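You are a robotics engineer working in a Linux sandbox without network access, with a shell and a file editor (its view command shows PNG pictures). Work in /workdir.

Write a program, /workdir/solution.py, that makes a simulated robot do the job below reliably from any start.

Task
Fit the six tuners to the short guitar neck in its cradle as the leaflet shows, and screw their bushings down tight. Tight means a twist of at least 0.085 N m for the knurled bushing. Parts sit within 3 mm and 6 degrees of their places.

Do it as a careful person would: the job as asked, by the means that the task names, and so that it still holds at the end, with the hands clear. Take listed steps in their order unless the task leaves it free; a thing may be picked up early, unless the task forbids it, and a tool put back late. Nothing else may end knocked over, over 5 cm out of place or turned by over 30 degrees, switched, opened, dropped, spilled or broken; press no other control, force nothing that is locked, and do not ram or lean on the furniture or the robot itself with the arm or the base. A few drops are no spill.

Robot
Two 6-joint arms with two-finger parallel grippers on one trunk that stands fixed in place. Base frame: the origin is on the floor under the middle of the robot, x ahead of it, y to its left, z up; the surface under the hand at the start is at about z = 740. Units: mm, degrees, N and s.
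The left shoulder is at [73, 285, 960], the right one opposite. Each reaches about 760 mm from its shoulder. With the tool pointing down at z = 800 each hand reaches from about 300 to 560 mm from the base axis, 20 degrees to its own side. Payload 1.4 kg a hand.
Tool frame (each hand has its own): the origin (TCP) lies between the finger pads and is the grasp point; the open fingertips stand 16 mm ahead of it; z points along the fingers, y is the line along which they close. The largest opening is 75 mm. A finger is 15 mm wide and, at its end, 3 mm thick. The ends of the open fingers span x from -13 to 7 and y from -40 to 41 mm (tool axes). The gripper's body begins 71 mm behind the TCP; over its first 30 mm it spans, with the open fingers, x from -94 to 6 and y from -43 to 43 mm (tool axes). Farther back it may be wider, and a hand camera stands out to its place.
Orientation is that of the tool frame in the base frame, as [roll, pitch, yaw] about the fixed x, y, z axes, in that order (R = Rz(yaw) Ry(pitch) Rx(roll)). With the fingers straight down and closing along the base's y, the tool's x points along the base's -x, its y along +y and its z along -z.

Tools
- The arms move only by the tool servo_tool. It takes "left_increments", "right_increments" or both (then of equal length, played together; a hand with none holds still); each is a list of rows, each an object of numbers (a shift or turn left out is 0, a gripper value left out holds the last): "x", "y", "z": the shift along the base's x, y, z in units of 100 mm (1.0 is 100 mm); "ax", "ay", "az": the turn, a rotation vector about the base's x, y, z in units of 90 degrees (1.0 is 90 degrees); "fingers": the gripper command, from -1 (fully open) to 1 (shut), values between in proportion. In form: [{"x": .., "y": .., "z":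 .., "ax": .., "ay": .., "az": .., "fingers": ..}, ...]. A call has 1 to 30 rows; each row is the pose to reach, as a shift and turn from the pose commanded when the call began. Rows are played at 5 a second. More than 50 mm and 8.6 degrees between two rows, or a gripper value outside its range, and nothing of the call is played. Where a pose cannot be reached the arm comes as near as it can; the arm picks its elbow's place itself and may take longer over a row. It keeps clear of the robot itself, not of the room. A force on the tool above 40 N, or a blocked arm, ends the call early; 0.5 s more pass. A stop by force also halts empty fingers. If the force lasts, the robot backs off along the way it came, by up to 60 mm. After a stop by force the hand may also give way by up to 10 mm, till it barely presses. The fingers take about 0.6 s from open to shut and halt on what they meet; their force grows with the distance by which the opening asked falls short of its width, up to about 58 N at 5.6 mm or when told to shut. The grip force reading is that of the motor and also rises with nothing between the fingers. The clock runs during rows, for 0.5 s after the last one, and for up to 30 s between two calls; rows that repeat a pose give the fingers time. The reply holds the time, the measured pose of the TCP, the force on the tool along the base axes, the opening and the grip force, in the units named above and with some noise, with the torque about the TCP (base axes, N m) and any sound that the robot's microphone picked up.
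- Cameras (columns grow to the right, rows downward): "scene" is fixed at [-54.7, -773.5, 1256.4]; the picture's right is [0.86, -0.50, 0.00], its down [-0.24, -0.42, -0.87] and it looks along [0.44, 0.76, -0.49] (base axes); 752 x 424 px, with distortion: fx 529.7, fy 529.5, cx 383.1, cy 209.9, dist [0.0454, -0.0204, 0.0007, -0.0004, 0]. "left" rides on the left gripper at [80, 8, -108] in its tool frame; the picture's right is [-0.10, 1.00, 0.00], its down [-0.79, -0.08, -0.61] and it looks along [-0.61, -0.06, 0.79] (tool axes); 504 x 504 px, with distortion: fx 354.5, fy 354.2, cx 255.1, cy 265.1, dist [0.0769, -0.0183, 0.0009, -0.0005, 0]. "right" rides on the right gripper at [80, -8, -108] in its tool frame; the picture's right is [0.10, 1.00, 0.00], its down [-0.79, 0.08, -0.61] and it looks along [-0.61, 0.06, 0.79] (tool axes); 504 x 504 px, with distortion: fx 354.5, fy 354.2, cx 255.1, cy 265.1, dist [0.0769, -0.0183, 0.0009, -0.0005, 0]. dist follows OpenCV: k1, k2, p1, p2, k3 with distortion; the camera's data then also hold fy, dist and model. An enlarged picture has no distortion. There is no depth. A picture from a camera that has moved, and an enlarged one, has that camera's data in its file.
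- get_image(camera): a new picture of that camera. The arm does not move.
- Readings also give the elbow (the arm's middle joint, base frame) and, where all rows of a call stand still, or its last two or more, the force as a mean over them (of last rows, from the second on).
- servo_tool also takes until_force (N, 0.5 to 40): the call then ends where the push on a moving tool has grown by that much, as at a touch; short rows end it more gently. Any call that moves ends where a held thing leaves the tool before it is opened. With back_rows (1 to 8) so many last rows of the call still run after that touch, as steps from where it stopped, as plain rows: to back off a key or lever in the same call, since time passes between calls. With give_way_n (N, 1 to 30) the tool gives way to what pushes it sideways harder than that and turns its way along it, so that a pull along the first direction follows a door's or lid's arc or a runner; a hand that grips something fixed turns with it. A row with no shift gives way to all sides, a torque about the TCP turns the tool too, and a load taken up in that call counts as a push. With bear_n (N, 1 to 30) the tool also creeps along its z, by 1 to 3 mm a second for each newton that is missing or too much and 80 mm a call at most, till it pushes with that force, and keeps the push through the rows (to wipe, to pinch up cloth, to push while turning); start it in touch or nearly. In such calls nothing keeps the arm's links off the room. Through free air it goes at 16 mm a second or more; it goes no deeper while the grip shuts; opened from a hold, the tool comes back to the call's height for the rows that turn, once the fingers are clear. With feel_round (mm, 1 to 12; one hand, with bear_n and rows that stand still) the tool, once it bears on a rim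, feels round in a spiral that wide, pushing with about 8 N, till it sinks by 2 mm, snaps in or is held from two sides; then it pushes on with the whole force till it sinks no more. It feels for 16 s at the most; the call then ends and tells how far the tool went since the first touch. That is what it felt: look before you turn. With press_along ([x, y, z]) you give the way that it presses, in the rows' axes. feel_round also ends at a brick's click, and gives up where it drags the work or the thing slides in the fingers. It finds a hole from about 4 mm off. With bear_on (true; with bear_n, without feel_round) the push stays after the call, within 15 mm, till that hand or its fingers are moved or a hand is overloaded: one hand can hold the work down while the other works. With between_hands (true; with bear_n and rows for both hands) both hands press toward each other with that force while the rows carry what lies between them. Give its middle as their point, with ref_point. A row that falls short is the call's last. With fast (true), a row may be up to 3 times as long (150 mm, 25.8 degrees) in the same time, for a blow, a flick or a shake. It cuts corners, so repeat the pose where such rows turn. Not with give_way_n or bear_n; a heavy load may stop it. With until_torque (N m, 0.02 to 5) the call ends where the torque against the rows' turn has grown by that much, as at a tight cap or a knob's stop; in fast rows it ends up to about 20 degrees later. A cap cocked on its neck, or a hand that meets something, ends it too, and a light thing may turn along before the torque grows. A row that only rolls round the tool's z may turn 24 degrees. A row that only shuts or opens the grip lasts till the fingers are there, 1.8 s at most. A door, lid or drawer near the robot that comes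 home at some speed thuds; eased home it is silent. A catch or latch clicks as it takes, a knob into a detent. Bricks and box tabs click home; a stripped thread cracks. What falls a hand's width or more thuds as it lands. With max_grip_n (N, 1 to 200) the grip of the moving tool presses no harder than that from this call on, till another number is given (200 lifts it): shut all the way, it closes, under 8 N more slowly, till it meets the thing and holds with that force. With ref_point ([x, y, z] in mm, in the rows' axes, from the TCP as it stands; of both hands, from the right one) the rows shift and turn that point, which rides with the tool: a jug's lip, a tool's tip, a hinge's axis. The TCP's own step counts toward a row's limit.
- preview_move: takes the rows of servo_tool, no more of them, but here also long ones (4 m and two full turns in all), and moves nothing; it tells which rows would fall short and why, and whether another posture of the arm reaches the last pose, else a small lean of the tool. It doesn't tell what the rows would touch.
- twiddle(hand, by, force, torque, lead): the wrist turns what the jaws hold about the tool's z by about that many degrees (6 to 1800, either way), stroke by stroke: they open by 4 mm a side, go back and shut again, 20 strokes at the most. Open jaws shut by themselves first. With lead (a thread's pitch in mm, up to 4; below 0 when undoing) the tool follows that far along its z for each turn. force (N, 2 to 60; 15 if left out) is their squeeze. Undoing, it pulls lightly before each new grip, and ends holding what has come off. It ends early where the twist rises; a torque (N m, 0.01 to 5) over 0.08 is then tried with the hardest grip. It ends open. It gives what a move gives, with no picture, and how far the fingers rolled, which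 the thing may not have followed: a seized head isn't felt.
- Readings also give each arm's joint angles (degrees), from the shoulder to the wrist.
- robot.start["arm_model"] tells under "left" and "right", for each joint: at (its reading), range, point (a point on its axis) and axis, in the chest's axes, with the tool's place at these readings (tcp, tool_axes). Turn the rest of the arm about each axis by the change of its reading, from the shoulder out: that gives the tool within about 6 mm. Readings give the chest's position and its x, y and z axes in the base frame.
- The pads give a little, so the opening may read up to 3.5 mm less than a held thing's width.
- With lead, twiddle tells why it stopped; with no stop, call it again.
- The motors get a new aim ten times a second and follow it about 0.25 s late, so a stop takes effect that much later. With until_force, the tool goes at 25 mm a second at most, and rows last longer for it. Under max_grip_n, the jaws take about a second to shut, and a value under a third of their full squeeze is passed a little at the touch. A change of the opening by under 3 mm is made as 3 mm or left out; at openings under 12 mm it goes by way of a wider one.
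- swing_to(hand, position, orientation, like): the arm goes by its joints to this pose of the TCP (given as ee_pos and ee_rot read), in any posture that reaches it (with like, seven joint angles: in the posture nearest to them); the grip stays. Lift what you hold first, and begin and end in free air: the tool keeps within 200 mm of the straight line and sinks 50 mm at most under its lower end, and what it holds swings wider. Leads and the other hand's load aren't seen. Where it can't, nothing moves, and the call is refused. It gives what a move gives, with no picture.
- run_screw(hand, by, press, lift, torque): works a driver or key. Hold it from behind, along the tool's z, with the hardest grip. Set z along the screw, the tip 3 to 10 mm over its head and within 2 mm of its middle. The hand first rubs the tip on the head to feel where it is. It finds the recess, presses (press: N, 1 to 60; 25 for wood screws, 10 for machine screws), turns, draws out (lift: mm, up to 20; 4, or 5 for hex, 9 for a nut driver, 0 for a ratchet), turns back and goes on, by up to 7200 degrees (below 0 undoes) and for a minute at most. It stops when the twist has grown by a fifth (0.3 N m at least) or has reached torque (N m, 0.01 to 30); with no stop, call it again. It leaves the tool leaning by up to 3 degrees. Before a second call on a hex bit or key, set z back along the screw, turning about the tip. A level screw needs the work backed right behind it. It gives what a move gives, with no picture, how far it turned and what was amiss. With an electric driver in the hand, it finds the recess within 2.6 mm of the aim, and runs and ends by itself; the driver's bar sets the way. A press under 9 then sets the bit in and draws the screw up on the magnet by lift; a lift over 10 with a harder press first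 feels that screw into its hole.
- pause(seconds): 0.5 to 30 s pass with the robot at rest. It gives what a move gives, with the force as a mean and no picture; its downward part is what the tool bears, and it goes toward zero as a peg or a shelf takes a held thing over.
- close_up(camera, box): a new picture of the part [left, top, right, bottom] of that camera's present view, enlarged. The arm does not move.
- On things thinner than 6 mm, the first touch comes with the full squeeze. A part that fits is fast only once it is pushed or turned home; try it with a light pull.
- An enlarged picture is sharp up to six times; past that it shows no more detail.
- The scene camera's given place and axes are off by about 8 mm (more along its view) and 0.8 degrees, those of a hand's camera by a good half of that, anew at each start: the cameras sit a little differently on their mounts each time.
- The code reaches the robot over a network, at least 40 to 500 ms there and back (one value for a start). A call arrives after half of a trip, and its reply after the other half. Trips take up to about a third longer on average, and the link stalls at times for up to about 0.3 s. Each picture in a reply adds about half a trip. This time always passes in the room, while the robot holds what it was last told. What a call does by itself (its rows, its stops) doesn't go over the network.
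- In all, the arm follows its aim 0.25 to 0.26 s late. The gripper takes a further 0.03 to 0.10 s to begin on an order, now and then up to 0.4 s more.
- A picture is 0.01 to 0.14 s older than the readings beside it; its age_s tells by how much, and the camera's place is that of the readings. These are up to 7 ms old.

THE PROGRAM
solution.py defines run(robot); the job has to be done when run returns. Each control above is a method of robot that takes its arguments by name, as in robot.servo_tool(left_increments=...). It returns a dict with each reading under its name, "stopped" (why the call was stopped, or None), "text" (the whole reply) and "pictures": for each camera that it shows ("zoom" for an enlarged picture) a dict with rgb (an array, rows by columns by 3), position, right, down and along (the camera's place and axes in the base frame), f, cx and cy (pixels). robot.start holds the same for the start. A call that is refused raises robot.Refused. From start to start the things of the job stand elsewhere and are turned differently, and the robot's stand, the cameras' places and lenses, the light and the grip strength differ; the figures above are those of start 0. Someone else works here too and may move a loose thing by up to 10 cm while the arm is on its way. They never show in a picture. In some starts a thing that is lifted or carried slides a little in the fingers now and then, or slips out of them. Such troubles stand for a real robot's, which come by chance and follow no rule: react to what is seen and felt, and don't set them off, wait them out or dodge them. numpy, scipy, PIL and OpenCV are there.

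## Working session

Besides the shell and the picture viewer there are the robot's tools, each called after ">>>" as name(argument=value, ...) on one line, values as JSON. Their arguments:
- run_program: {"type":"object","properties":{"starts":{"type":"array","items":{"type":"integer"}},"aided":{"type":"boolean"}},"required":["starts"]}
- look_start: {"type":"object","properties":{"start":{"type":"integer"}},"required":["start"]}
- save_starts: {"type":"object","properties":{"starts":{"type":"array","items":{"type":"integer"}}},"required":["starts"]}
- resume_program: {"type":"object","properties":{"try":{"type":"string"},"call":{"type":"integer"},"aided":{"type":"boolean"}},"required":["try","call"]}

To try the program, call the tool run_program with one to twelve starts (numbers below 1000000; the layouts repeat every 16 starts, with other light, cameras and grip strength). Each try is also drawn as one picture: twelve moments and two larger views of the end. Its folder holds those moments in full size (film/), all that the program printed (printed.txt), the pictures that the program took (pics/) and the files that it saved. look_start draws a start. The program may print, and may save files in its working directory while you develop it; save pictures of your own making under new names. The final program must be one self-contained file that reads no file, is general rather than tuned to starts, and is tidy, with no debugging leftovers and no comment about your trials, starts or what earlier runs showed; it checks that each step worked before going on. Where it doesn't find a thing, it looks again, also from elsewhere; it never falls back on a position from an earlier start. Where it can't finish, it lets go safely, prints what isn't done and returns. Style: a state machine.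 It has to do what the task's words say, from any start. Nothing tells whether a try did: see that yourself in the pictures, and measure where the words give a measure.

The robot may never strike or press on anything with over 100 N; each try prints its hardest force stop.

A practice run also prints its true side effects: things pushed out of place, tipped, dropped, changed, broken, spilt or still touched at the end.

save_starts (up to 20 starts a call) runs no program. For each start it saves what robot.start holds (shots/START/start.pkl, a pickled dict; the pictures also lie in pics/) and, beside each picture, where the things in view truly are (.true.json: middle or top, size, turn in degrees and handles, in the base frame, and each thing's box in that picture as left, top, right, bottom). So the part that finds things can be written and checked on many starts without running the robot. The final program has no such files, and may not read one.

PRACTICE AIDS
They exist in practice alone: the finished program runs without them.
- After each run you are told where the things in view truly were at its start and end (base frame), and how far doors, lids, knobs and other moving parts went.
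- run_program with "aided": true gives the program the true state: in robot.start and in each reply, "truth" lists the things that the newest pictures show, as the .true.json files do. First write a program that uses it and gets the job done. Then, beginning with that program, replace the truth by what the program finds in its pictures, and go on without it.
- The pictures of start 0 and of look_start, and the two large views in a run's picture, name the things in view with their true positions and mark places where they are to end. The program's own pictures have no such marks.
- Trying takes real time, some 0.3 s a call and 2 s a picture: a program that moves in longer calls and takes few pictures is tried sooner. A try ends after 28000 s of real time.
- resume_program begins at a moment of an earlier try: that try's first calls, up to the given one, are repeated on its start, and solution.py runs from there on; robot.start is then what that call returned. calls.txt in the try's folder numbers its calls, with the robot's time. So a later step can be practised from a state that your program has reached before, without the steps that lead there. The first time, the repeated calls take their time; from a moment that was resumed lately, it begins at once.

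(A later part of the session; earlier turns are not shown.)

```bash
cd /workdir; cat src/6_finding.py src/8_planning.py
```

```text
# ---------------------------------------------------------------- finding things

CELL = 4
CHART = np.stack(np.meshgrid(np.arange(100, 900, CELL), np.arange(-700, 700, CELL), indexing="ij"), -1)


def tint(view, mix):
    """A mix of each pixel's logarithmic colours, with the camera's own colour cast taken out."""
    here, usual = [np.log(cv2.blur(rgb, (3, 3)) + 8.0) @ mix for rgb in (view.rgb, view.arm.lens["rgb"])]
    return here - np.percentile(usual, 40)


def warmth(view):
    return tint(view, [1, 0, -1])


def blue(view):
    return warmth(view) < -0.22


def wooden(view):
    return warmth(view) > 0.25


def rosewood(view):
    return tint(view, [1, -2, 1]) > 0.065


def pale(view):
    return (view.image[..., 2] > 1.1 * np.median(np.r_[0, view.image[..., 2][view.open()]])) & (warmth(view) < 0.35)


def chart(views, z, feature):
    """A level plane from above: 1 where the views show the feature, -1 where they don't, 0 where unseen."""
    total, count = np.zeros((2, *CHART.shape[:2]), np.float32)
    for view in views:
        pixels = view.project(np.dstack([CHART, np.full(CHART.shape[:2], z)])).astype(np.float32)
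        layers = np.dstack([np.ones(view.rgb.shape[:2]), feature(view)]) * view.open()[..., None]
        seen, found = np.moveaxis(cv2.remap(np.float32(layers), pixels, None, cv2.INTER_LINEAR), -1, 0)
        total, count = total + 2 * found - seen, count + seen
    return total / np.maximum(count, 1)


def match(views, z, patches, yaws=range(0, 360, 3)):
    """The level pose at which patches, given as (feature, weight, low corner, high corner), suit the views best."""
    reach = int(max(length(box(low, high)).max() for _, _, low, high in patches) / CELL) + 1
    charts = {feature: chart(views, z, feature) for feature, *_ in patches}
    best = (-np.inf, None)
    for yaw in yaws:
        score = 0
        for feature, plane in charts.items():
            kernel = np.zeros((2 * reach + 1, 2 * reach + 1), np.float32)
            for _, weight, low, high in [patch for patch in patches if patch[0] is feature]:
                corners = box(low, high)[[0, 1, 3, 2]] @ about(Z, yaw)[:2, :2].T / CELL + reach
                cv2.fillConvexPoly(kernel, np.int32(16 * corners[:, ::-1]), weight, shift=4)
            score = score + cv2.filter2D(plane, -1, kernel, borderType=cv2.BORDER_CONSTANT)
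        if score.max() > best[0]:
            best = score.max(), pose([*CHART.reshape(-1, 2)[score.argmax()], z], about(Z, yaw))
    return best[1]


CRADLE_PATCHES = [(blue, -1, (-56, -76), (56, 76)), (blue, 2, (-41, -62), (41, 62))]


def find_cradle(view, spread):
    """Finds the cradle by its block; it reaches from there toward the robot's left."""
    rough = raised(match([view], BLOCK_TOP - 4, CRADLE_PATCHES, range(-90, 90, 3)), 4)
    nearer_or_farther = shifted(rough, np.outer((0, -0.07, 0.07), view.eye - rough[:3, 3]))
    starts = [search(CRADLE, spin(T, range(-6, 7, 2)), [view], grid(12, 1.5), 1.5)[0] for T in nearer_or_farther]
    fits = [fit(CRADLE, T, [view], spread, (6, 4, 3, 2, 1.5, 1, 1, 0.5, 0.5)) for T in starts]
    return max(fits, key=lambda found: found.support)


NECK_PATCHES = [(rosewood, -0.5, (-45, 0), (45, 530)), (rosewood, 1, (-22, 84), (22, 512)),
                (wooden, -1, (-50, -92), (50, 60)), (wooden, 1, (-36, -76), (36, 70))]
BOARD_PATCHES = [(wooden, -1, (-145, -80), (145, 80)), (wooden, 1, (-125, -60), (125, 60))]
LEAFLET_PATCHES = [(pale, -1, (-30, -240), (20, 240)), (pale, 1, (0, -210), (30, 210))]
LEVEL = (10, 10, 0.2, 0.05, 0.05, 3)


def find_large(shape, patches, z, views):
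    """Finds the neck, the board or the leaflet."""
    rough = search(shape, spin(match(views, z, patches), np.arange(-2, 2.1, 0.5)), views, grid(10, 2), 2.5)[0]
    return fit(shape, rough, views, LEVEL, (6, 4, 4, 3, 3, 2))


def spots(view, least):
    """Pixels at which something small differs from all that lies round it, the palest first."""
    scale = max(view.scale(view.at_height(view.centre, TABLE)), 0.7)
    image = cv2.resize(view.image, None, fx=1 / scale, fy=1 / scale, interpolation=cv2.INTER_AREA)
    free = cv2.resize(np.float32(view.open(1.5)), image.shape[1::-1])
    rows, columns = free.shape
    padded = np.pad(image, ((21, 21), (21, 21), (0, 0)), constant_values=99)
    ring = [padded[i:i + rows, j:j + columns] for i, j in np.int32(lathe((20, 0), sides=32)[:, :2] + 21.5)]
    novelty = np.partition([length(image - other) for other in ring], 1, axis=0)[1]
    strength = cv2.GaussianBlur(np.minimum(novelty, 3) * free, (0, 0), 4)
    peaks = np.argwhere((strength > least) & (strength == cv2.dilate(strength, np.ones((13, 13)))))
    peaks = sorted(peaks, key=lambda peak: -(strength * image[..., 2])[tuple(peak)])
    return [(peak[::-1] + 0.5) * scale - 0.5 for peak in peaks]


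SURE = 0.84
TILTS = np.array([about(about(Z, yaw) @ X, lean) for lean in (11, 22) for yaw in range(0, 360, 30)])


def anchored(kind, points, rotations):
    return pose(points, rotations) @ pose(-kind.anchor)


def resting(kind, rotations, level):
    """Heights of the anchor, where the part lies on a level with the given rotations."""
    return level + ((kind.anchor - kind.shape.corners) @ rotations[:, 2].T).max(0)


def best_fit(shape, poses, view, reach, spread=(4, 4, 4, 5, 5, 5), tries=3):
    """The best fit that starts from one of the poses, shifted across the view."""
    starts = search(shape, poses, [view], grid(reach, 1, view.camera[:3, :2].T), 0.9)[:tries]
    return max([fit(shape, T, [view], spread, (2, 1.5, 1, 0.7, 0.5)) for T in starts], key=lambda found: found.support)


def crispness(T, view):
    """How crisp a ring the view shows where a bushing at pose T has the mouth of its bore; not a number if that is hidden."""
    index, pixels, normal, _ = view.edges(BORE, T)
    if len(index) < 8:
        return np.nan
    scale = view.scale(T[:3, 3])
    ring, across = pixels[:, None] + scale * grid(0.5, 0.1, np.eye(2)), max(0.2 * scale, 1) * normal[:, None]
    return np.log(length(view.sample(ring + across) - view.sample(ring - across)) + 0.1).mean(0).max()


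def upended(shape, T, view, expected=0 * Z):
    """Whether a bushing that seems to have pose T is the other way up.

    From above, its outline doesn't tell; from straight above nothing does, and then the axis expected of it holds."""
    doubt = 0.35 if T[:3, 2] @ expected > -0.7 else -0.35
    from_above = abs(unit(view.eye - T[:3, 3]) @ T[:3, 2]) > 0.6
    return shape is BUSHING and from_above and crispness(T @ END_OVER_END, view) > crispness(T, view) + doubt


def identify(kind, view, pixel, level, expected=0 * Z):
    """The pose in which a part of this kind, lying on a level, best explains the spot at a pixel."""

    def lying(rotations, level=level):
        points = np.array([view.at_height(pixel, z) for z in resting(kind, rotations, level)])
        found = best_fit(kind.shape, anchored(kind, points, rotations), view, 7)
        return found._replace(support=found.support * (1 - view.buries(apply(found.pose, kind.shape.point)).mean()))

    fits = []
    for rotations in kind.rests:
        fits.append(lying(rotations))
        if len(fits) == 1 and 0.3 < fits[0].support < SURE:
            fits += [lying(TILTS @ fits[0].pose[:3, :3], z) for z in {level, max(level - BOARD_THICKNESS, TABLE)}]
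        found = max(fits, key=lambda found: found.support)
        if found.support > kind.proof + 0.1:
            break
    if upended(kind.shape, found.pose, view, expected):
        return found._replace(pose=lying((found.pose @ END_OVER_END)[None, :3, :3]).pose)
    return found


def sight_cradle(arm, cradle, first):
    """What a new picture of the block tells for calibration."""
    if first:
        view = arm.look()
        found = find_cradle(view, (15, 15, 15, 6, 6, 6))
    else:
        view = arm.look(cradle.position, 190)
        rough = search(CRADLE, [cradle.pose], [view], grid(21, 1.5), 1.5)[0]
        found = fit(CRADLE, rough, [view], (10, 10, 10, 4, 4, 4), (4, 3, 2, 1, 1, 0.5, 0.5))
    return [sighting(view, found, True)] if found.support > 0.4 else []


def sight_fingers(arm):
    view = arm.look(arm.tool()[:3, 3], max(arm.width + 40, 70))
    view.screens, shape = [], gripper(arm.width)
    rough = search(shape, [view.tool], [view], grid(9, 0.75, view.camera[:3, :2].T), 0.75)[0]
    found = fit(shape, rough, [view], (6, 6, 6, 1, 1, 1), (3, 2, 1, 1, 0.5, 0.5))
    return [sighting(view, found, False)] if found.support > 0.3 else []
# ---------------------------------------------------------------- choosing grasps

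HOVER, LAST_LOOK, LIFT, DRAW = 55, 18, 75, 60
RELAY, DROPS = 7, (0, 3, 6)
STROKE_STEP, SHORTEST_STROKE = 5, 13

Choice = namedtuple("Choice", "cost thing arm grip tool")


def backed(tools, distance, slant=2):
    """Tool poses drawn back the way they come: up, along the fingers and off the trunk, between the fingers' flats."""
    off_trunk = np.multiply.outer(np.clip((215 - tools[..., 0, 3]) / 50, 0, 0.9), X)
    closing, way = tools[..., :3, 1], unit(Z - slant * tools[..., :3, 2])
    way = np.where(off_trunk > 0, np.maximum(way, off_trunk), way)
    return shifted(tools, distance * unit(way - closing * (closing * way).sum(-1, keepdims=True)))


def reachable(arm, tools):
    """Whether the fingers point down well enough and the joints stay within their ranges."""
    good = (tools[..., 2, 2] < -0.45) & (np.abs(tools[..., 2, 1]) < 0.6)
    if good.any():
        q = inverse(arm.side, tools[good])
        good[good] = ((q > JOINT_LOW) & (q < JOINT_HIGH)).all(-1)
    return good


def reach_cost(arm, tools):
    """What it costs to bring the joints to each tool pose; infinite where they can't get there."""
    margin = np.minimum(arm.margin(tools), arm.margin(raised(tools, HOVER)))
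    elbow = arm.joints(tools)[..., 2]
    return np.where(margin > 1, np.maximum(8 - margin, 0) / 4 + np.maximum(55 - elbow, 0) / 10, np.inf)


def room_cost(arm, tools, grip_, relief, thinning=1):
    """What it costs to have the hand this close to other things; infinite where it would touch them."""
    body = hand_skin(grip_.width + 1, grip_.opening)[::thinning]
    least, ample = [arm.room(relief, tools, body, margin) for margin in (2, 5)]
    for height in (20, HOVER):
        least = np.minimum(least, arm.room(relief, backed(tools, height), body[::3], 2))
    return np.where(least > 1.5, np.clip(3 - ample, 0, 6) / 2, np.inf)


def effort(arm, tools, grip_, relief):
    """The cost of each tool pose, from a rough outline of the hand."""
    cost, good = np.full(tools.shape[:-2], np.inf), reachable(arm, tools)
    if good.any():
        cost[good] = reach_cost(arm, tools[good]) + room_cost(arm, tools[good], grip_, relief, 11)
    return cost


def cheapest(arm, tools, costs, grip_, relief, watched=None, bound=np.inf):
    """The best of many tool poses over which the camera sees a watched point, and its cost.

    The cost is infinite if none of them costs less than the bound."""
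    tools, costs = tools.reshape(-1, 4, 4), costs.ravel()
    order = np.argsort(costs)[:(costs < bound).sum()]
    order, best = order[reachable(arm, tools[order])], (np.inf, np.eye(4))
    for batch in np.split(order, range(150, len(order), 150)):
        batch = batch[costs[batch] < bound]
        if len(batch) == 0:
            break
        total = costs[batch] + reach_cost(arm, tools[batch]) + arm.journey(tools[batch]) / 4
        if watched is not None:
            for height, surcharge in ((HOVER, np.inf), (LAST_LOOK, 2)):
                cameras = backed(tools[batch], height) @ arm.mount()
                askew = angle(watched - cameras[:, :3, 3], cameras[:, :3, 2]) > 30
                total[askew | relief.hides(watched, cameras[:, :3, 3], 5)] += surcharge
        hopeful = total + room_cost(arm, tools[batch], grip_, relief, 11) < bound
        if hopeful.any():
            total = total[hopeful] + room_cost(arm, tools[batch[hopeful]], grip_, relief)
            if total.min() < bound:
                bound, best = total.min(), (total.min(), tools[batch[hopeful][total.argmin()]])
    return best


def clearings(scene, arms, count=5):
    """Free places on the table, spread out, at which a part can be laid down."""
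    relief = scene.relief()
    room = cv2.distanceTransform(np.uint8(relief.widened(0) < TABLE + 1), cv2.DIST_L2, 5)
    points = apply(scene.cradle.pose, grid((400, 400), 10) + (TABLE - BLOCK_TOP) * Z)
    room = room[tuple(relief.cells(points).T)]
    distance = np.min([np.abs(length((points - ARM_BASE[arm.side])[:, :2]) - 400) for arm in arms], 0)
    merit = np.minimum(room, 110) - np.maximum(distance - 60, 0) / 2
    merit[(room < 45) | (points[:, 0] < max(scene.cradle.position[0] - 120, 260))] = -np.inf
    chosen = []
    while len(chosen) < count and merit.max() > -np.inf:
        chosen.append(points[merit.argmax()])
        merit[length(points - chosen[-1]) < 110] = -np.inf
    return np.reshape(chosen, (-1, 3))


def sunken(part, relief):
    """How far a part seems to reach into what it lies on; the hand is then as much higher than it seems."""
    corners = apply(part.pose, part.shape.corners)
    return np.clip((relief.under(corners[:, None] + grid(5, 5)).min(1) - corners[:, 2]).max(), 0, 3)


def can_fit(grip_, grasps, leeway):
    """Whether a part can be fitted that is held with these tool poses, given in its own frame."""
    up = grasps[..., 2, :3]
    lean = np.degrees(np.arctan2(-up[..., :1], -up[..., 2:]))
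    return (np.abs(lean - grip_.fitting).min(-1, initial=90) < leeway) & (np.abs(up[..., 1]) < 0.26)


class Route:
    """The cheapest ways to get a part to one of its goals, laying it down and taking it anew where need be."""

    def __init__(self, kind, goals, scene, arms, failed):
        self.kind, self.goals, self.scene, self.arms, self.failed = kind, goals, scene, arms, failed
        self.options = [(arm, grip_) for arm in arms for grip_ in kind.grips]
        self.spins = pose(rotation=kind.likenesses[0][kind.likenesses[1] == 0])
        self.relief = scene.relief(*scene.strays(), *(scene.fitted(TUNERS).values() if kind is BUSHINGS else ()))
        self.onward = [self.fitting(arm, grip_) for arm, grip_ in self.options]
        self.stages, self.values = np.zeros((0, 4, 4)), np.zeros(0)

    def fitting(self, arm, grip_):
        """What it costs to fit the part, for each direction of a grip."""
        costs, serves = np.full(len(grip_.tools), np.inf), can_fit(grip_, grip_.tools[:, 0], 1)
        tools = grip_.tools[serves, 0]
        poses = self.goals[:, None] @ self.spins
        costs[serves] = 1.5 * effort(arm, poses[:, :, None] @ tools, grip_, self.relief).min((0, 1))
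        return costs + angle(grip_.tools[:, 0, :3, 2], -Z) / 15

    def add_stages(self):
        """Takes in the ways that lead over poses on the table."""
        places, direct = clearings(self.scene, self.arms), self.onward
        rest, tip, surcharge = map(np.array, zip(*self.kind.laydowns))
        rotations = (about(Z, np.arange(0, 360, 30)) @ (turn(tip) @ turn(rest))[:, None]).reshape(-1, 3, 3)
        points = places[:, None] * [1, 1, 0] + np.outer(resting(self.kind, rotations, TABLE), Z)
        points = points + rotations @ (self.kind.anchor - self.kind.shape.corners.mean(0)) * [1, 1, 0]
        stages = anchored(self.kind, points, rotations).reshape(len(places), len(rest), -1, 4, 4)
        costs = [effort(arm, stages[..., None, None, :, :] @ grip_.shallow, grip_, self.relief).min(-1)
                 for arm, grip_ in self.options]
        settled = [np.argmin(length(rest - way) + length(tip)) for way in rest]
        for _ in range(4):
            values = np.min([(cost + grip_.costs.min(1) + onward).min(-1)
                             for cost, (_, grip_), onward in zip(costs, self.options, self.onward)], 0)
            values = values[:, settled] + surcharge[:, None] + RELAY
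            self.onward = [np.minimum(ending, (cost + values[..., None]).min((0, 1, 2), initial=np.inf))
                           for cost, ending in zip(costs, direct)]
        self.stages = np.vstack([raised(stages, drop).reshape(-1, 4, 4) for drop in DROPS])
        self.values = np.add.outer(DROPS, values).ravel()

    def pick(self, part, like=None, bound=np.inf):
        """The best way to take a part, keeping to an earlier choice as far as that is still good and shunning failed ones."""
        turns, surcharge = self.kind.likenesses
        relief, choices = self.scene.relief(part), []
        sunk = sunken(part, relief)
        poses = anchored(self.kind, part.anchor + sunk * Z, part.pose[:3, :3] @ turns)
        for (arm, grip_), onward in zip(self.options, self.onward):
            way, direction = np.nonzero(reachable(arm, poses[:, None] @ grip_.tools[:, 0]) & (onward < bound))
            tools = poses[way, None] @ grip_.tools[direction]
            costs = (surcharge[way] + onward[direction])[:, None] + grip_.costs[direction] + 2 * part.mishaps
            for failed in self.failed:
                costs = costs + np.maximum(4 - twist(tools, failed) / 10, 0) * (length(failed[:3, 3] - part.middle) < 30)
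            if like is not None:
                costs = costs + 3 * ((twist(tools, like.tool) > 11.5) | (arm is not like.arm) | (grip_ is not like.grip))
            cost, tool = cheapest(arm, tools, costs, grip_, relief, part.anchor, bound)
            choices.append(Choice(cost, part, arm, grip_, raised(tool, -sunk)))
            bound = min(bound, cost)
        return min(choices, key=lambda choice: choice.cost)

    def easiest(self, parts):
        """The best way to take any of the parts, by way of the table if there is no good straight one."""
        choice = self.pick(parts[0])
        for part in parts[1:]:
            choice = min(choice, self.pick(part, bound=choice.cost), key=lambda choice: choice.cost)
        if choice.cost < RELAY + 3 or len(self.stages):
            return choice
        self.add_stages()
        return self.easiest(parts) if len(self.stages) else choice

    def destination(self, hold):
        """Where to take the held part: its pose at a goal or on the table."""
        grasp = inv(hold.offset)
        tools = np.vstack([self.goals, self.stages])[:, None] @ self.spins @ grasp
        costs = np.r_[np.full(len(self.goals), 0 if can_fit(hold.grip, grasp, 7) else np.inf), self.values]
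        cost, tool = cheapest(hold.arm, tools, costs.repeat(len(self.spins)), hold.grip, self.scene.relief(hold.thing))
        if cost == np.inf and not len(self.stages):
            self.add_stages()
            if len(self.stages):
                return self.destination(hold)
        if cost == np.inf:
            raise Trouble(f"the {self.kind.name} can't be brought on as it lies in the fingers")
        return tool @ hold.offset


def neck_choice(arm, scene, goal):
    """The best way to take the neck for laying it down at a goal."""
    tools, relief = scene.neck.pose @ NECK_GRIP.tools, scene.relief(scene.neck)
    costs = NECK_GRIP.costs + effort(arm, goal @ NECK_GRIP.tools, NECK_GRIP, relief)
    cost, tool = cheapest(arm, tools, np.where(arm.margin(raised(tools, LIFT)) > 1, costs, np.inf), NECK_GRIP, relief)
    return Choice(cost, scene.neck, arm, NECK_GRIP, tool)


def drawing(part, arms, relief):
    """The best way to lay the flat of a shut finger over a part's far edge, so as to draw the part nearer."""
    top, choices = np.r_[part.middle[:2], apply(part.pose, part.shape.corners)[:, 2].max()], []
    for arm in arms:
        yaws = bearing(top - ARM_BASE[arm.side]) + np.arange(-30, 31, 15)
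        yaw, lean, side, past = combinations(yaws, range(50, 70, 2), (-90, 90), (11, 5))
        tools = pose(top + past[:, None] * (about(Z, yaw) @ X) + Z, hand(yaw, lean) @ about(Z, side)) @ pose(-TIP * Z)
        cost = 11 - past + reach_cost(arm, tools)
        for way in (0, DRAW / 2, DRAW):
            cost += room_cost(arm, drawn(tools, way, 2 - sunken(part, relief)), SHUT, relief)
        choices.append(Choice(cost.min(), part, arm, SHUT, tools[cost.argmin()]))
    return min(choices, key=lambda choice: choice.cost)


def drawn(tools, distance, depth=5):
    """Tool poses pressed down a little and drawn back level."""
    return shifted(tools, -distance * unit(tools[..., :3, 2] * [1, 1, 0]) - depth * Z)


def strokes(arms, foot, relief):
    """The arm and the tool poses, in clockwise order, for the longest screwing stroke about a point."""
    best = (-np.inf, None, None)
    for arm in arms:
        yaws = bearing(foot - ARM_BASE[arm.side]) + np.arange(130, -131, -STROKE_STEP)
        for lean in (0, 5, 10, 15, 20, 25):
            corner = pose(rotation=hand(0, lean)) @ pose([-lean / 6, 0, -TIP])
            tools = pose(foot, about(Z, yaws)) @ corner
            usable = (arm.margin(tools) > 4) & (arm.joints(tools)[:, 2] > 42)
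            usable &= arm.room(relief, tools, hand_skin(14, 25), 2) > 0.5
            runs = np.split(np.arange(len(yaws)), np.flatnonzero(np.diff(usable)) + 1)
            run = max(runs, key=lambda run: usable[run].sum())
            merit = 5 * usable[run].sum() - 2 * lean - 3 * np.maximum(60 - arm.joints(tools[run])[:, 2], 0).max()
            if usable[run].sum() >= SHORTEST_STROKE and merit > best[0]:
                best = merit, arm, tools[run]
    if best[1] is None:
        raise Trouble("neither arm can turn a bushing at its post")
    return best[1:]
```

```bash
cd /workdir; cat dev/go.py; cat tmp/hookdrop.txt; ls runs | tail -30; df -h /workdir | tail -1; for d in runs/066_*; do echo $d; cat $d/printed.txt | head -14; done
```

```text
"""python3 dev/go.py STOPS [resume.pkl] : builds and writes the harness stub"""
import sys,glob
sys.path.insert(0,'/workdir/dev'); import build
build.build()
stops=sys.argv[1]; res=None
if len(sys.argv)>2 and sys.argv[2]!='-':
    res=[sorted(glob.glob('/workdir/runs/%s/states/*_%s.pkl'%tuple(a.split(':'))),key=lambda f:'FETCH' not in f)[0] for a in sys.argv[2].split(',')]; print(res)
extra=sys.argv[3] if len(sys.argv)>3 else ''
cond='s.name in %r'%stops.split(',') if not stops.startswith('=') else stops[1:]
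open('/workdir/solution.py','w').write("import sys\nsys.path.insert(0,'/workdir/dev')\nfrom harness import *\n%s\ndef run(robot): main(robot,stop=lambda j,s:%s,resume=%r,hook=globals().get('hook'))\n"%(extra,cond,res))
def hook(job,state):
    rng=np.random.default_rng(int(abs(job.right.q[0]*1000+job.left.q[1]*100000)))
    enter=Job.enter; count={'tuner':0,'bushing':0}
    def dropping(self,*a):
        name=self.hold.thing.kind.name
        if rng.random()<0.45 and count[name]<3:
            count[name]+=1; arm=self.hold.arm
            s=[*rng.uniform(-5,5,2),-rng.uniform(0,15)] if rng.random()<0.6 else [*rng.uniform(-25,25,2),rng.uniform(0,25)]
            arm.line(shifted(arm.tool(),s)); arm.grip(arm.width+8); arm.grip(0); self.troubles-=1
            self.hold.thing.mishaps=2
            raise Trouble('INJECTED drop %s %s'%(name,np.round(s)))
        return enter(self,*a)
    Job.enter=dropping
060_start215
060_start216
060_start218
060_start219
060_start221
060_start222
061_start209
061_start212
061_start213
062_start209
063_start209
064_start213
065_start224
065_start225
065_start227
065_start232
065_start236
065_start239
066_start305
066_start307
066_start308
066_start309
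066_start310
066_start312
066_start313
066_start314
066_start315
066_start316
066_start317
066_start318
/dev/vda        252G   38G   44G  47% /
runs/066_start305
All six tuners are fitted and their bushings are tight.
runs/066_start307
Trouble in FETCH: the jaws closed on 0 mm instead of 13
All six tuners are fitted and their bushings are tight.
runs/066_start308
All six tuners are fitted and their bushings are tight.
runs/066_start309
Trouble in FETCH: the jaws closed on 0 mm instead of 13
All six tuners are fitted and their bushings are tight.
runs/066_start310
Trouble in FETCH: there is no clear way for the right arm
All six tuners are fitted and their bushings are tight.
runs/066_start312
Trouble in SEAT_TUNER: the tuner has slid in the fingers
Trouble in SEAT_TUNER: the tuner won't go into its place
All six tuners are fitted and their bushings are tight.
runs/066_start313
Trouble in SEAT_TUNER: the tuner won't go into its place
Trouble in SEAT_TUNER: the tuner won't go into its place
Trouble in SEAT_TUNER: the tuner won't go into its place
Trouble in SET_BUSHING: the bushing won't go into its place
Trouble in SET_BUSHING: the bushing won't go into its place
Trouble in SET_BUSHING: the bushing won't go into its place
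All six tuners are fitted and their bushings are tight.
runs/066_start314
Trouble in SEAT_TUNER: the tuner has slid in the fingers
All six tuners are fitted and their bushings are tight.
runs/066_start315
All six tuners are fitted and their bushings are tight.
runs/066_start316
All six tuners are fitted and their bushings are tight.
runs/066_start317
Trouble in CARRY: the right arm was stopped: stopped in row 18 (right hand): the held thing left the tool; the commanded pose is now the measured one
Trouble in SEAT_TUNER: the cradle or the neck is not where it was
Trouble in SEAT_TUNER: the cradle or the neck is not where it was
Trouble in SEAT_TUNER: the cradle or the neck is not where it was
Not done: 1 tuners not in their pockets, 1 neck not in its seat, 6 bushings not screwed tight
runs/066_start318
All six tuners are fitted and their bushings are tight.
```

```bash
cd /workdir; ls runs/066_start317 | head; grep -n "left the tool" runs/0[456]*/calls.txt runs/0[456]*/printed.txt runs/0[456]*/log.txt 2>/dev/null | cut -c1-260 | head -40; sed -n 1,5p runs/066_start317/calls.txt | cut -c1-300
```

```text
calls.txt
film
film.png
pics
printed.txt
solution.py
runs/046_start4/printed.txt:1:Trouble in FETCH: the right arm was stopped: stopped in row 5 (right hand): the held thing left the tool; the commanded pose is now the measured one
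runs/054_start22/printed.txt:1:Trouble in LAY_NECK: the left arm was stopped: stopped in row 6 (left hand): the held thing left the tool; the commanded pose is now the measured one
runs/058_start102/printed.txt:5:Trouble in CARRY: the left arm was stopped: stopped in row 5 (left hand): the held thing left the tool; the commanded pose is now the measured one
runs/059_start138/printed.txt:2:Trouble in CARRY: the right arm was stopped: stopped in row 1 (right hand): the held thing left the tool; the commanded pose is now the measured one
runs/061_start209/printed.txt:1:Trouble in CARRY: the right arm was stopped: stopped in row 4 (right hand): the held thing left the tool; the commanded pose is now the measured one
runs/061_start209/printed.txt:2:Trouble in CARRY: the right arm was stopped: stopped in row 5 (right hand): the held thing left the tool; the commanded pose is now the measured one
runs/066_start317/printed.txt:1:Trouble in CARRY: the right arm was stopped: stopped in row 18 (right hand): the held thing left the tool; the commanded pose is now the measured one
runs/046_start4/log.txt:97:   [185] servo_tool stopped=stopped in row 5 (right hand): the held thing left the tool; the commanded pose is now the measured one | 
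runs/046_start4/log.txt:98:PRINT Trouble in FETCH: the right arm was stopped: stopped in row 5 (right hand): the held thing left the tool; the commanded pose is now the measured one
runs/054_start22/log.txt:212:   [332] servo_tool stopped=stopped in row 6 (left hand): the held thing left the tool; the commanded pose is now the measured one | 
runs/054_start22/log.txt:213:PRINT Trouble in LAY_NECK: the left arm was stopped: stopped in row 6 (left hand): the held thing left the tool; the commanded pose is now the measured one
runs/058_start102/log.txt:491:   [650] servo_tool stopped=stopped in row 5 (left hand): the held thing left the tool; the commanded pose is now the measured one | 
runs/058_start102/log.txt:492:PRINT Trouble in CARRY: the left arm was stopped: stopped in row 5 (left hand): the held thing left the tool; the commanded pose is now the measured one
runs/059_start138/log.txt:389:   [533] servo_tool stopped=stopped in row 1 (right hand): the held thing left the tool; the commanded pose is now the measured one | 
runs/059_start138/log.txt:390:PRINT Trouble in CARRY: the right arm was stopped: stopped in row 1 (right hand): the held thing left the tool; the commanded pose is now the measured one
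runs/061_start209/log.txt:356:   [486] servo_tool stopped=stopped in row 4 (right hand): the held thing left the tool; the commanded pose is now the measured one | 
runs/061_start209/log.txt:357:PRINT Trouble in CARRY: the right arm was stopped: stopped in row 4 (right hand): the held thing left the tool; the commanded pose is now the measured one
runs/061_start209/log.txt:387:   [514] servo_tool stopped=stopped in row 5 (right hand): the held thing left the tool; the commanded pose is now the measured one | 
runs/061_start209/log.txt:388:PRINT Trouble in CARRY: the right arm was stopped: stopped in row 5 (right hand): the held thing left the tool; the commanded pose is now the measured one
1 0.8 s swing_to
2 1.6 s swing_to
3 4.1 s servo_tool
4 6.0 s servo_tool
5 6.1 s close_up
```

```bash
cd /workdir; cat src/4_models.py | sed -n 1,176p
```

```text
# ---------------------------------------------------------------- the hand and the things of the job

TIP = 14.2


def finger_parts(width):
    """The tips, roots and feet of both fingers, as solids with eight corners."""
    sections = [np.c_[box(low, high), np.full(4, z)] + [0, width / 2, 0] for low, high, z in (
        ((-6.8, 0), (5.2, 2.8), TIP), ((-32.6, 1), (5.1, 7.9), -13), ((-72, 5.3), (4.5, 24.1), -50),
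        ((-94, 4), (5, 30), -52), ((-94, 4), (5, 30), -64))]
    return [np.vstack(sections[k:k + 2]) * [1, side, 1] for k in (0, 1, 3) for side in (-1, 1)]


PALM = box((-94, -45, -110), (6, 45, -60))
WRIST = box((-76, -32, -200), (-12, 32, -110))
CAMERA = apply(pose([89, 0, -120], about(Y, -38)), box((-10, -21, -10), (10, 21, 10)))
CAMERA_ROD = box((-12, -13, -124), (80, 13, -109))


@lru_cache(maxsize=None)
def gripper(width):
    return Shape(list(zip(finger_parts(width) + [PALM], [-BRIGHT] * 4 + [None] * 3)))


def skin(corners, spacing):
    """Points all over a solid with eight corners."""
    points = corners.reshape(2, 2, 2, 3)
    for _ in range(3):
        count = int(length(points[1] - points[0]).max() / spacing) + 2
        points = np.moveaxis(np.linspace(points[0], points[1], count), 0, 2)
    outer = np.ones(points.shape[:3], bool)
    outer[1:-1, 1:-1, 1:-1] = False
    return points[outer]


@lru_cache(maxsize=None)
def hand_skin(*widths):
    """Points on the hand, with its fingers at each of the given openings; their very tips may brush what lies under them."""
    fingers = [skin(part, spacing) for width in widths for part, spacing in zip(finger_parts(width), (4, 4, 9, 9, 13, 13))]
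    points = np.vstack(fingers + [skin(part, 13) for part in (PALM, CAMERA, CAMERA_ROD)] + [skin(WRIST, 32)])
    return np.minimum(points, [np.inf, np.inf, TIP - 1])


# A tuner: origin under its post, x toward its button.
BUTTON = np.array([31.5, 0, 6.8])
POST_TOP = 40.2
POST = Shape([(lathe((2.95, 28), (2.95, 39), (2.1, POST_TOP)), ANY)], spacing=0.7)
TUNER = Shape([
    (slab(rounded((-8.8, -8.8), (12.8, 8.8), 3.5), (0.7, 0), (0, 0.7), (0, 11.7), (0.7, 12.4)), ANY),
    (lathe((4.7, 12.4), (4.7, 17.9), (2.95, 19.4)), ANY),
    (lathe((2.95, 19.4), (2.95, 39), (2.1, POST_TOP)), ANY),
    (lathe((2, 12.8), (2, 25), sides=12)[:, [2, 0, 1]] + [0, 0, BUTTON[2]], ANY),
    (slab([(x, side * y) for x, y in ((23.9, 4), (27.3, 7.6), (32, 9.35), (37.2, 8), (38.7, 3.9)) for side in (-1, 1)],
          (0.8, 4.4), (0, 5.6), (0, 8), (0.8, 9.2)), BLUE)], matte=False)

# A bushing: origin at the foot of its stem.
STEM, BUSHING_TOP = 5.0, 12.0
HEAD = np.array([0, 0, 8.5])
END_OVER_END = pose(2 * HEAD, about(X, 180))
MOUTHS = rim(BUSHING_TOP * Z, 3.2, 1, ANY) + rim(0 * Z, 3.2, -1, ANY)
BUSHING = Shape([(lathe((7, STEM), (6.8, BUSHING_TOP)), ANY), (lathe((4.1, 0), (4.1, STEM)), ANY)], 0.7, MOUTHS, matte=False)
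BORE = Shape([(solid, None) for solid in BUSHING.solids], marks=MOUTHS)

# The cradle: origin on top of its block, y toward the saddle. The posts stand at PLACES.
PLACES = [np.array([x, y, 0.0]) for x in (24, -24) for y in (42, 0, -42)]
POCKET_DEPTH = 6.0
BLOCK_TOP = TABLE + 30.6
BLOCK_SOLIDS = [box((-14.43, -61.8, -18.2), (14.43, 61.8, 0)), box((-40.85, -61.8, -18.2), (40.85, 61.8, -POCKET_DEPTH))]
BLOCK_SOLIDS += [box((-40.85, a, -18.2), (40.85, b, 0))
                 for a, b in ((-61.8, -51.55), (-32.45, -9.55), (9.55, 32.45), (51.55, 61.8))]
BLOCK_SOLIDS += [box((side * 37.5, -61.8, -18.2), (side * 40.85, 61.8, -3.95)) for side in (-1, 1)]
CRADLE = Shape([(solid, COLD) for solid in BLOCK_SOLIDS]
               + [(box((-45, -69, -30.6), (45, 521, -18.2)), None), (box((-45, 465, -18.2), (45, 521, 20)), None)], 2.5)

# The neck: origin on top of its headstock between the middle holes, y toward the heel.
HEAD_THICKNESS = 13.1
NECK_MIDDLE = 217.0
NECK_SEAT = pose([0, 0, 19.1])
HEAD_OUTLINE = [(12, -80.6), (32, -73.6), (37.4, -64), (37.4, 55.5), (34, 65.5), (25, 73.5), (-25, 73.5),
                (-34, 65.5), (-37.4, 55.5), (-37.4, -56), (-35, -66), (-14, -77.4)]
FRETBOARD = [(-21.5, 83), (21.5, 83), (27, 515), (-27, 515)]
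NECK = Shape([(slab(HEAD_OUTLINE, (0, 0), (0, -HEAD_THICKNESS)), WARM),
              (box((-22, 60, -HEAD_THICKNESS), (22, 83, 0)), None), (box((-22, 81, 0), (22, 85.5, 13.3)), None),
              (slab(FRETBOARD, (15, -HEAD_THICKNESS), (2, -2), (0, 5)), None),
              (slab(FRETBOARD, (0, 5), (0, 11)), -BLUE)],
             3, [mark for place in PLACES for mark in rim(place, 5.1, 1, BRIGHT)])

FRETS = Shape([(box((-18, y - 1, 11), (18, y + 1, 12)), BRIGHT) for y in 689.3 - 600 / 2 ** (np.arange(1, 21) / 12)], 4)
POST_OUT = POST_TOP - POCKET_DEPTH - NECK_SEAT[2, 3]


@lru_cache(maxsize=None)
def mounted(height):
    """A bushing on its post, with its head at a height over the headstock: origin in the mouth of the hole."""
    solids = [solid + (height - STEM) * Z for solid in BUSHING.solids]
    post = lathe((2.95, 0), (2.95, POST_OUT - 1.2), (2.1, POST_OUT))
    return Shape([(solid, ANY) for solid in (*solids, post)], 0.7, rim(solids[0][-1] * Z, 3.2, 1, ANY), matte=False)


# The room that the hand takes which carries the neck.
NECK_HAND = Shape([(lathe((200, 0), (200, 500)) + NECK_MIDDLE * Y, None)])

# The board on which the parts came: origin on its top, the pegs toward y.
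BOARD_THICKNESS = 9.0
PEGS = Shape([(lathe((2.5, 0), (2.5, 8), sides=12) + [x, 36, 0], ANY) for x in range(-100, 101, 40)])
BOARD = Shape([(box((-125, -60, -BOARD_THICKNESS), (125, 60, 0)), WARM)] + [(peg, None) for peg in PEGS.solids], 4)

# The leaflet on its stand: origin at the middle of its front foot, x toward its back.
LEAFLET = Shape([(slab([(0, 0), (193, 0), (96, 265)], (0, -210), (0, 210))[:, [0, 2, 1]], BRIGHT)], 6, berth=8)

# The robot's own trunk.
TRUNK = Shape([(box((-90, -437, 811), (161, 437, 853)), None)]
              + [(lathe((60, 811), (60, 1100), sides=8) + base * [1, 1, 0], None) for base in ARM_BASE.values()])


# Room to keep out of: all that is not surveyed yet, and other people's work to both sides of the cradle.
UNSEEN = Shape([(box((100, -800, 0), (950, 800, 800)), None), (box((560, -800, 0), (950, 800, 1010)), None)])
UNSURVEYED = Shape([(box((-300, -900, -50), (700, 900, 30)), None), (box((220, -900, -50), (700, 900, 240)), None)])
NEIGHBOURS = Shape([(box(low, high), None) for low, high in (
    ((-180, -900, -50), (700, -425, -12)), ((-180, -900, -50), (700, -500, 30)),
    ((220, -900, -50), (700, -510, 240)), ((-180, 640, -50), (700, 900, 30)))])
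WORK_AREA = np.array([(-178, -470), (450, 600)])


def disc(radius):
    return cv2.getStructuringElement(cv2.MORPH_ELLIPSE, (2 * radius + 1, 2 * radius + 1))


class Relief:
    """How high things stand over each square millimetre of the table."""

    CORNER, SIZE = np.array([-120, -800]), np.array([1100, 1600])

    def __init__(self, things):
        height = np.full(self.SIZE, TABLE, np.float32)
        for thing in things:
            berth = thing.shape.berth
            for corners, planes in zip(thing.shape.solids, thing.shape.planes):
                cells = self.cells(apply(thing.pose, corners))
                low, high = np.clip([cells.min(0) - berth, cells.max(0) + berth + 1], 0, self.SIZE)
                a, b, c, d = (planes @ inv(thing.pose)).T[..., None, None]
                x, y = np.ogrid[low[0]:high[0], low[1]:high[1]]
                z = -(a * (x + self.CORNER[0]) + b * (y + self.CORNER[1]) + d - berth) / np.where(np.abs(c) < 1e-5, 1e-5, c)
                upper = c[:, 0, 0] > -1e-5
                top = np.where(z[upper].min(0) >= z[~upper].max(0), z[upper].min(0), TABLE)
                height[x, y] = np.maximum(height[x, y], top)
        self.maps = {0: height}

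    def widened(self, margin):
        if margin not in self.maps:
            self.maps[margin] = cv2.dilate(self.maps[0], disc(margin) if margin < 10 else np.ones((2 * margin + 1,) * 2))
        return self.maps[margin]

    def cells(self, points):
        return np.clip(np.rint(points[..., :2] - self.CORNER), 0, self.SIZE - 1).astype(int)

    def under(self, points, margin=0):
        cells = self.cells(points)
        return self.widened(margin)[cells[..., 0], cells[..., 1]]

    def hides(self, point, eyes, margin):
        """For each eye, whether something stands between it and a point."""
        sight = point + unit(eyes - point)[:, None] * np.arange(15, 200, 5)[:, None]
        ground = self.under(sight, margin)
        low = (sight[..., 2] < ground) & (ground > self.under(point, margin) + 5)
        return low.any(1) | TRUNK.hides(eyes, point, margin)

    def room(self, poses, points, margin=0):
        """For each pose, how far the points that ride with it stay above everything."""
        rooms = [np.zeros(0)]
        for first in range(0, len(poses), 200):
            placed = apply(poses[first:first + 200], points)
            rooms.append((placed[..., 2] - self.under(placed, margin)).min(-1))
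        return np.concatenate(rooms)
```

```bash
cd /workdir; cat dev/harness.py; cat dev/ed.py; ls dev
```

```text
"""runs the built program with logging; STOP=callable(job,state) ends early; resumes from pickles"""
from dv import *
import traceback,io,glob,builtins
LOG=None; VIEWS=[]; SPY=None
def log(*a):
    LOG.write(' '.join(str(x) for x in a)+'\n'); LOG.flush()
def short(t): return '%s%s y%d t%d'%(t['name'].split()[-1][:4],[int(c) for c in t['centre']],t.get('yaw',0),t.get('tilt',0))
def near(p,n=1):
    T=[t for t in SPY.truth if 'centre' in t and any(k in t['name'] for k in('sealed','knurled','guitar neck'))]
    return ' '.join(short(t) for t in sorted(T,key=lambda t:length(np.subtract(t['centre'],p)))[:n])
def P(T): return '%s t%.1f b%.0f'%(T[:3,3].round(1),tilt(T),bearing(T[:3,0]))
def wrap(cls,name,after=None,before=None):
    f=getattr(cls,name)
    def g(*a,**k):
        b=before(*a,**k) if before else None
        r=f(*a,**k)
        if after: after(r,b,*a,**k)
        return r
    setattr(cls,name,g)
NAMES={id(getattr(F,n)):n for n in 'TUNER BUSHING CRADLE NECK BOARD POST LEAFLET'.split()}
class Pick(pickle.Pickler):
    def persistent_id(s,o):
        if isinstance(o,Spy): return 'robot'
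        return GLOBALS.get(id(o))
class Unpick(pickle.Unpickler):
    def persistent_load(s,k): return SPY if k=='robot' else eval(k,vars(F))
GLOBALS={id(eval(k,vars(F))):k for k in [n for n,v in vars(F).items() if isinstance(v,(Shape,Kind,Grip))]+['%s.grips[%d]'%(k,i) for k in('TUNERS','BUSHINGS') for i in range(len(getattr(F,k).grips))]}
def install():
    def say(*a):
        log('PRINT',*a); builtins.print(*a); e=sys.exc_info()[1]
        if e is not None and not isinstance(e,Trouble): log(traceback.format_exc())
    F.print=say
    import dv; dv.print=log
    def looked(v,b,arm,point=None,size=None):
        v.n=len(VIEWS); v.rec=dict(pack(v),call=SPY.n,truth=[t for t in SPY.truth if 'centre' in t],point=point,size=size,fits=[]); v.rec.pop('png'); v.rec['pic']=SPY.npic; VIEWS.append(v.rec)
        cv2.imwrite('v%04d.jpg'%v.n,v.rgb[...,::-1],[cv2.IMWRITE_JPEG_QUALITY,95])
    wrap(Arm,'look',looked)
    def fitted(r,b,shape,T,views,*a,**k):
        for v in views: v.rec['fits'].append((NAMES.get(id(shape)),r.pose,r.support,[(GLOBALS.get(id(t.shape)),t.pose.copy()) for t in v.screens[1:]]))
    wrap(F,'fit',fitted)
    last=lambda:'v%d '%(len(VIEWS)-1)+' '.join('%s%.2f'%(k[0],max(f[2] for f in VIEWS[-1]['fits'] if f[0]==k)) for k in dict.fromkeys(f[0] for f in VIEWS[-1]['fits']) if k)
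    wrap(Scene,'examine',lambda r,b,s,arm,p:log('  examine',p.round(),last(),'->',(s.parts[-1].kind.name+' '+P(s.parts[-1].pose)+' | '+near(s.parts[-1].middle)) if len(s.dismissed)==b else 'nothing'),lambda s,*a:len(s.dismissed))
    wrap(Scene,'take_stock',lambda r,b,s,arm,*a:log('  stock v%d'%r.n,arm.side,'parts',len(s.parts),'dropped',[p.middle.round() for p in b if p not in s.parts]),lambda s,*a:list(s.parts))
    wrap(Scene,'sight',lambda r,b,s,p,arm:log('  sight',r,last(),P(p.pose),'moved',gap(b,p.pose)[:3].round(1),'|',near(p.middle)),lambda s,p,arm:p.pose)
    wrap(Scene,'track',lambda r,b,s,t,v,*a,**k:(not r or v.rec['size']) and log('  track',NAMES[id(t.shape)],r,last(),P(t.pose),'moved',gap(b,t.pose).round(1)),lambda s,t,*a,**k:t.pose)
    wrap(Scene,'track_fretboard',lambda r,b,s,v:log('  fretboard',r,last(),P(s.neck.pose),'moved',gap(b,s.neck.pose).round(1),'|',near(s.neck.middle if 0 else apply(s.neck.pose,[0,217,0]))),lambda s,v:s.neck.pose)
    wrap(Scene,'local',lambda r,b,s,t,v:log('    local',last(),gap(t.pose,r@t.pose).round(1)))
    wrap(Scene,'check_tuner',lambda r,b,s,p,v:log('  check_tuner',r,gap(s.pocket(b),p.pose).round(1),'|',near(p.middle)),lambda s,p,v:p.place)
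    wrap(Scene,'check_bushing',lambda r,b,s,p,v:log('  check_bushing',r if r is None else round(r,2),last(),P(p.pose),'|',near(p.middle)))
    wrap(Scene,'find_large_things',lambda r,b,s,v:log('  large',[t and P(t.pose) for t in(s.neck,s.board,s.leaflet)]))
    wrap(Job,'study_hold',lambda r,b,j,v,*a:log('  hold',last(),'w%.1f'%j.hold.arm.width,'offset',j.hold.offset[:3,3].round(1),'change',gap(b,j.hold.offset).round(1),'at',P(j.hold.thing.pose),'|',near(j.hold.thing.middle)),lambda j,*a:j.hold.offset)
    wrap(Job,'sink',lambda r,b,j,m,d,u:log('  sink',d,r,'lag',gap(raised(m,-d)@inv(j.hold.offset),j.hold.arm.tool())[:3].round(1),'F',j.hold.arm.force,'before %.1f'%u),lambda j,*a:j.hold.arm.force[2])
    wrap(Job,'take',lambda r,b,j,c,*a:log('  took w%.1f'%c.arm.width,SPY.stamp()),lambda j,c,*a:log('  take cost %.1f'%c.cost,c.arm.side,'w',c.grip.width,P(c.tool),'q',c.arm.joints(c.tool).round()))
    wrap(Route,'destination',lambda r,b,s,h:log('  destination',P(r),'q',h.arm.joints(r@inv(h.offset)).round()))
    wrap(Arm,'grip',lambda r,b,a,o,**k:VERBOSE and log('    grip',o,'w%.1f'%a.width,'err',gap(a.goal,a.tool())[:3].round(1),'F',a.force))
    wrap(Arm,'follow',lambda r,b,a,p,*x,**k:k.get('free',True) or log('    turn',r,'q6 %.0f lag %.2f'%(a.q[5],(a.aim-a.q)[5]),'err',gap(a.goal,a.tool())[:3].round(1),'F',a.force))
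    for nm in('line','creep'): wrap(Arm,nm,lambda r,b,a,T,*x,nm=nm,**k:VERBOSE>1 and log('      ',nm,r,'by',gap(b,T)[:3].round(1),'err',gap(T,a.tool()).round(1),'F',a.force),lambda a,*x,**k:a.tool())
    wrap(F,'strokes',lambda r,b,*a:log('  strokes',r[0].side,len(r[1])*5,'lean %.0f'%(180-tilt(r[1][0])),'q3min %.0f'%r[0].joints(r[1])[:,2].min()))
VERBOSE=0
def main(robot,stop=None,resume=None,hook=None):
    global LOG,SPY
    LOG=open('log.txt','w'); SPY=Spy(robot); install(); state=State.CALIBRATE
    if resume:
        if not isinstance(resume,str):
            def off(f):
                j,_=Unpick(open(f,'rb')).load(); return sum(length(forward(a.side,a.q)[:3,3]-robot.start[a.side+'_ee_pos']) for a in j.arms)
            resume=min(resume,key=off); log('resume',resume,off(resume))
        job,name=Unpick(open(resume,'rb')).load(); state=State[name]; job.__dict__.setdefault('fetches',0); job.__dict__.setdefault('failed_grasps',()); SPY.n=int(resume.split('_')[-1][:-4])
    else: job=Job(SPY)
    os.makedirs('states',exist_ok=True)
    class Stop(BaseException): pass
    for st in State:
        def before(j,*a,st=st):
            if st is not State.DECIDE:
                log('==',st.name,SPY.stamp()); Pick(open('states/%s_%d.pkl'%(st.name,SPY.n),'wb')).dump((j,st.name))
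                if stop and stop(j,st): raise Stop
        wrap(Job,st.value,None,before)
    if hook: state=hook(job,state) or state
    try: job.run(state)
    except Stop: pass
    except Exception: log(traceback.format_exc()); builtins.print(traceback.format_exc()[-700:])
    log('END',SPY.stamp()); builtins.print(SPY.stamp()); pickle.dump(VIEWS,open('views.pkl','wb'))
def edit(p,*pairs):
    p='/workdir/src/'+p+'.py'; s=open(p).read()
    for a,b in pairs:
        assert s.count(a)==1,(p,a,s.count(a))
        s=s.replace(a,b)
    open(p,'w').write(s)
def span(p,a,b,new):
    p='/workdir/src/'+p+'.py'; s=open(p).read(); assert s.count(a)==1,(a,s.count(a)); i=s.index(a); j=s.index(b,i) if b else len(s); open(p,'w').write(s[:i]+new+s[j:])
__pycache__
a1.py
a2.py
a3.py
a4.py
a5.py
a6.py
build.py
collect0.py
collect1.py
collect2.py
data.py
dv.py
e1.py
e2.py
e3.py
e4.py
e5.py
e6.py
e7.py
e_tmp.py
ed.py
edge.py
f1.py
f2.py
f3.py
f4.py
f5.py
f6.py
f7.py
f8.py
go.py
harness.py
kin.py
layouts.py
lint.py
m.py
mont.py
mot.py
near.py
off.py
p1.py
p2.py
p3.py
p4.py
plot.py
pm.py
r1.py
r2.py
r3.py
r4.py
r5.py
r6.py
r7.py
raw.py
rect.py
rect2.py
rv.py
s1.py
seq.py
sf.py
sfit.py
sfm1.py
sfm2.py
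sfm3.py
shapes.py
show.py
t1.py
t2.py
t3.py
t4.py
t5.py
t6.py
t7.py
u1.py
u2.py
u3.py
u4.py
u5.py
v1.py
v2.py
v3.py
v4.py
v5.py
v6.py
vis.py
w1.py
w2.py
w3.py
w4.py
w5.py
w6.py
w7.py
w8.py
x1.py
x2.py
x3.py
x4.py
x5.py
x6.py
xlib.py
xp.py
y1.py
y2.py
y3.py
y4.py
z1.py
z2.py
z3.py
```

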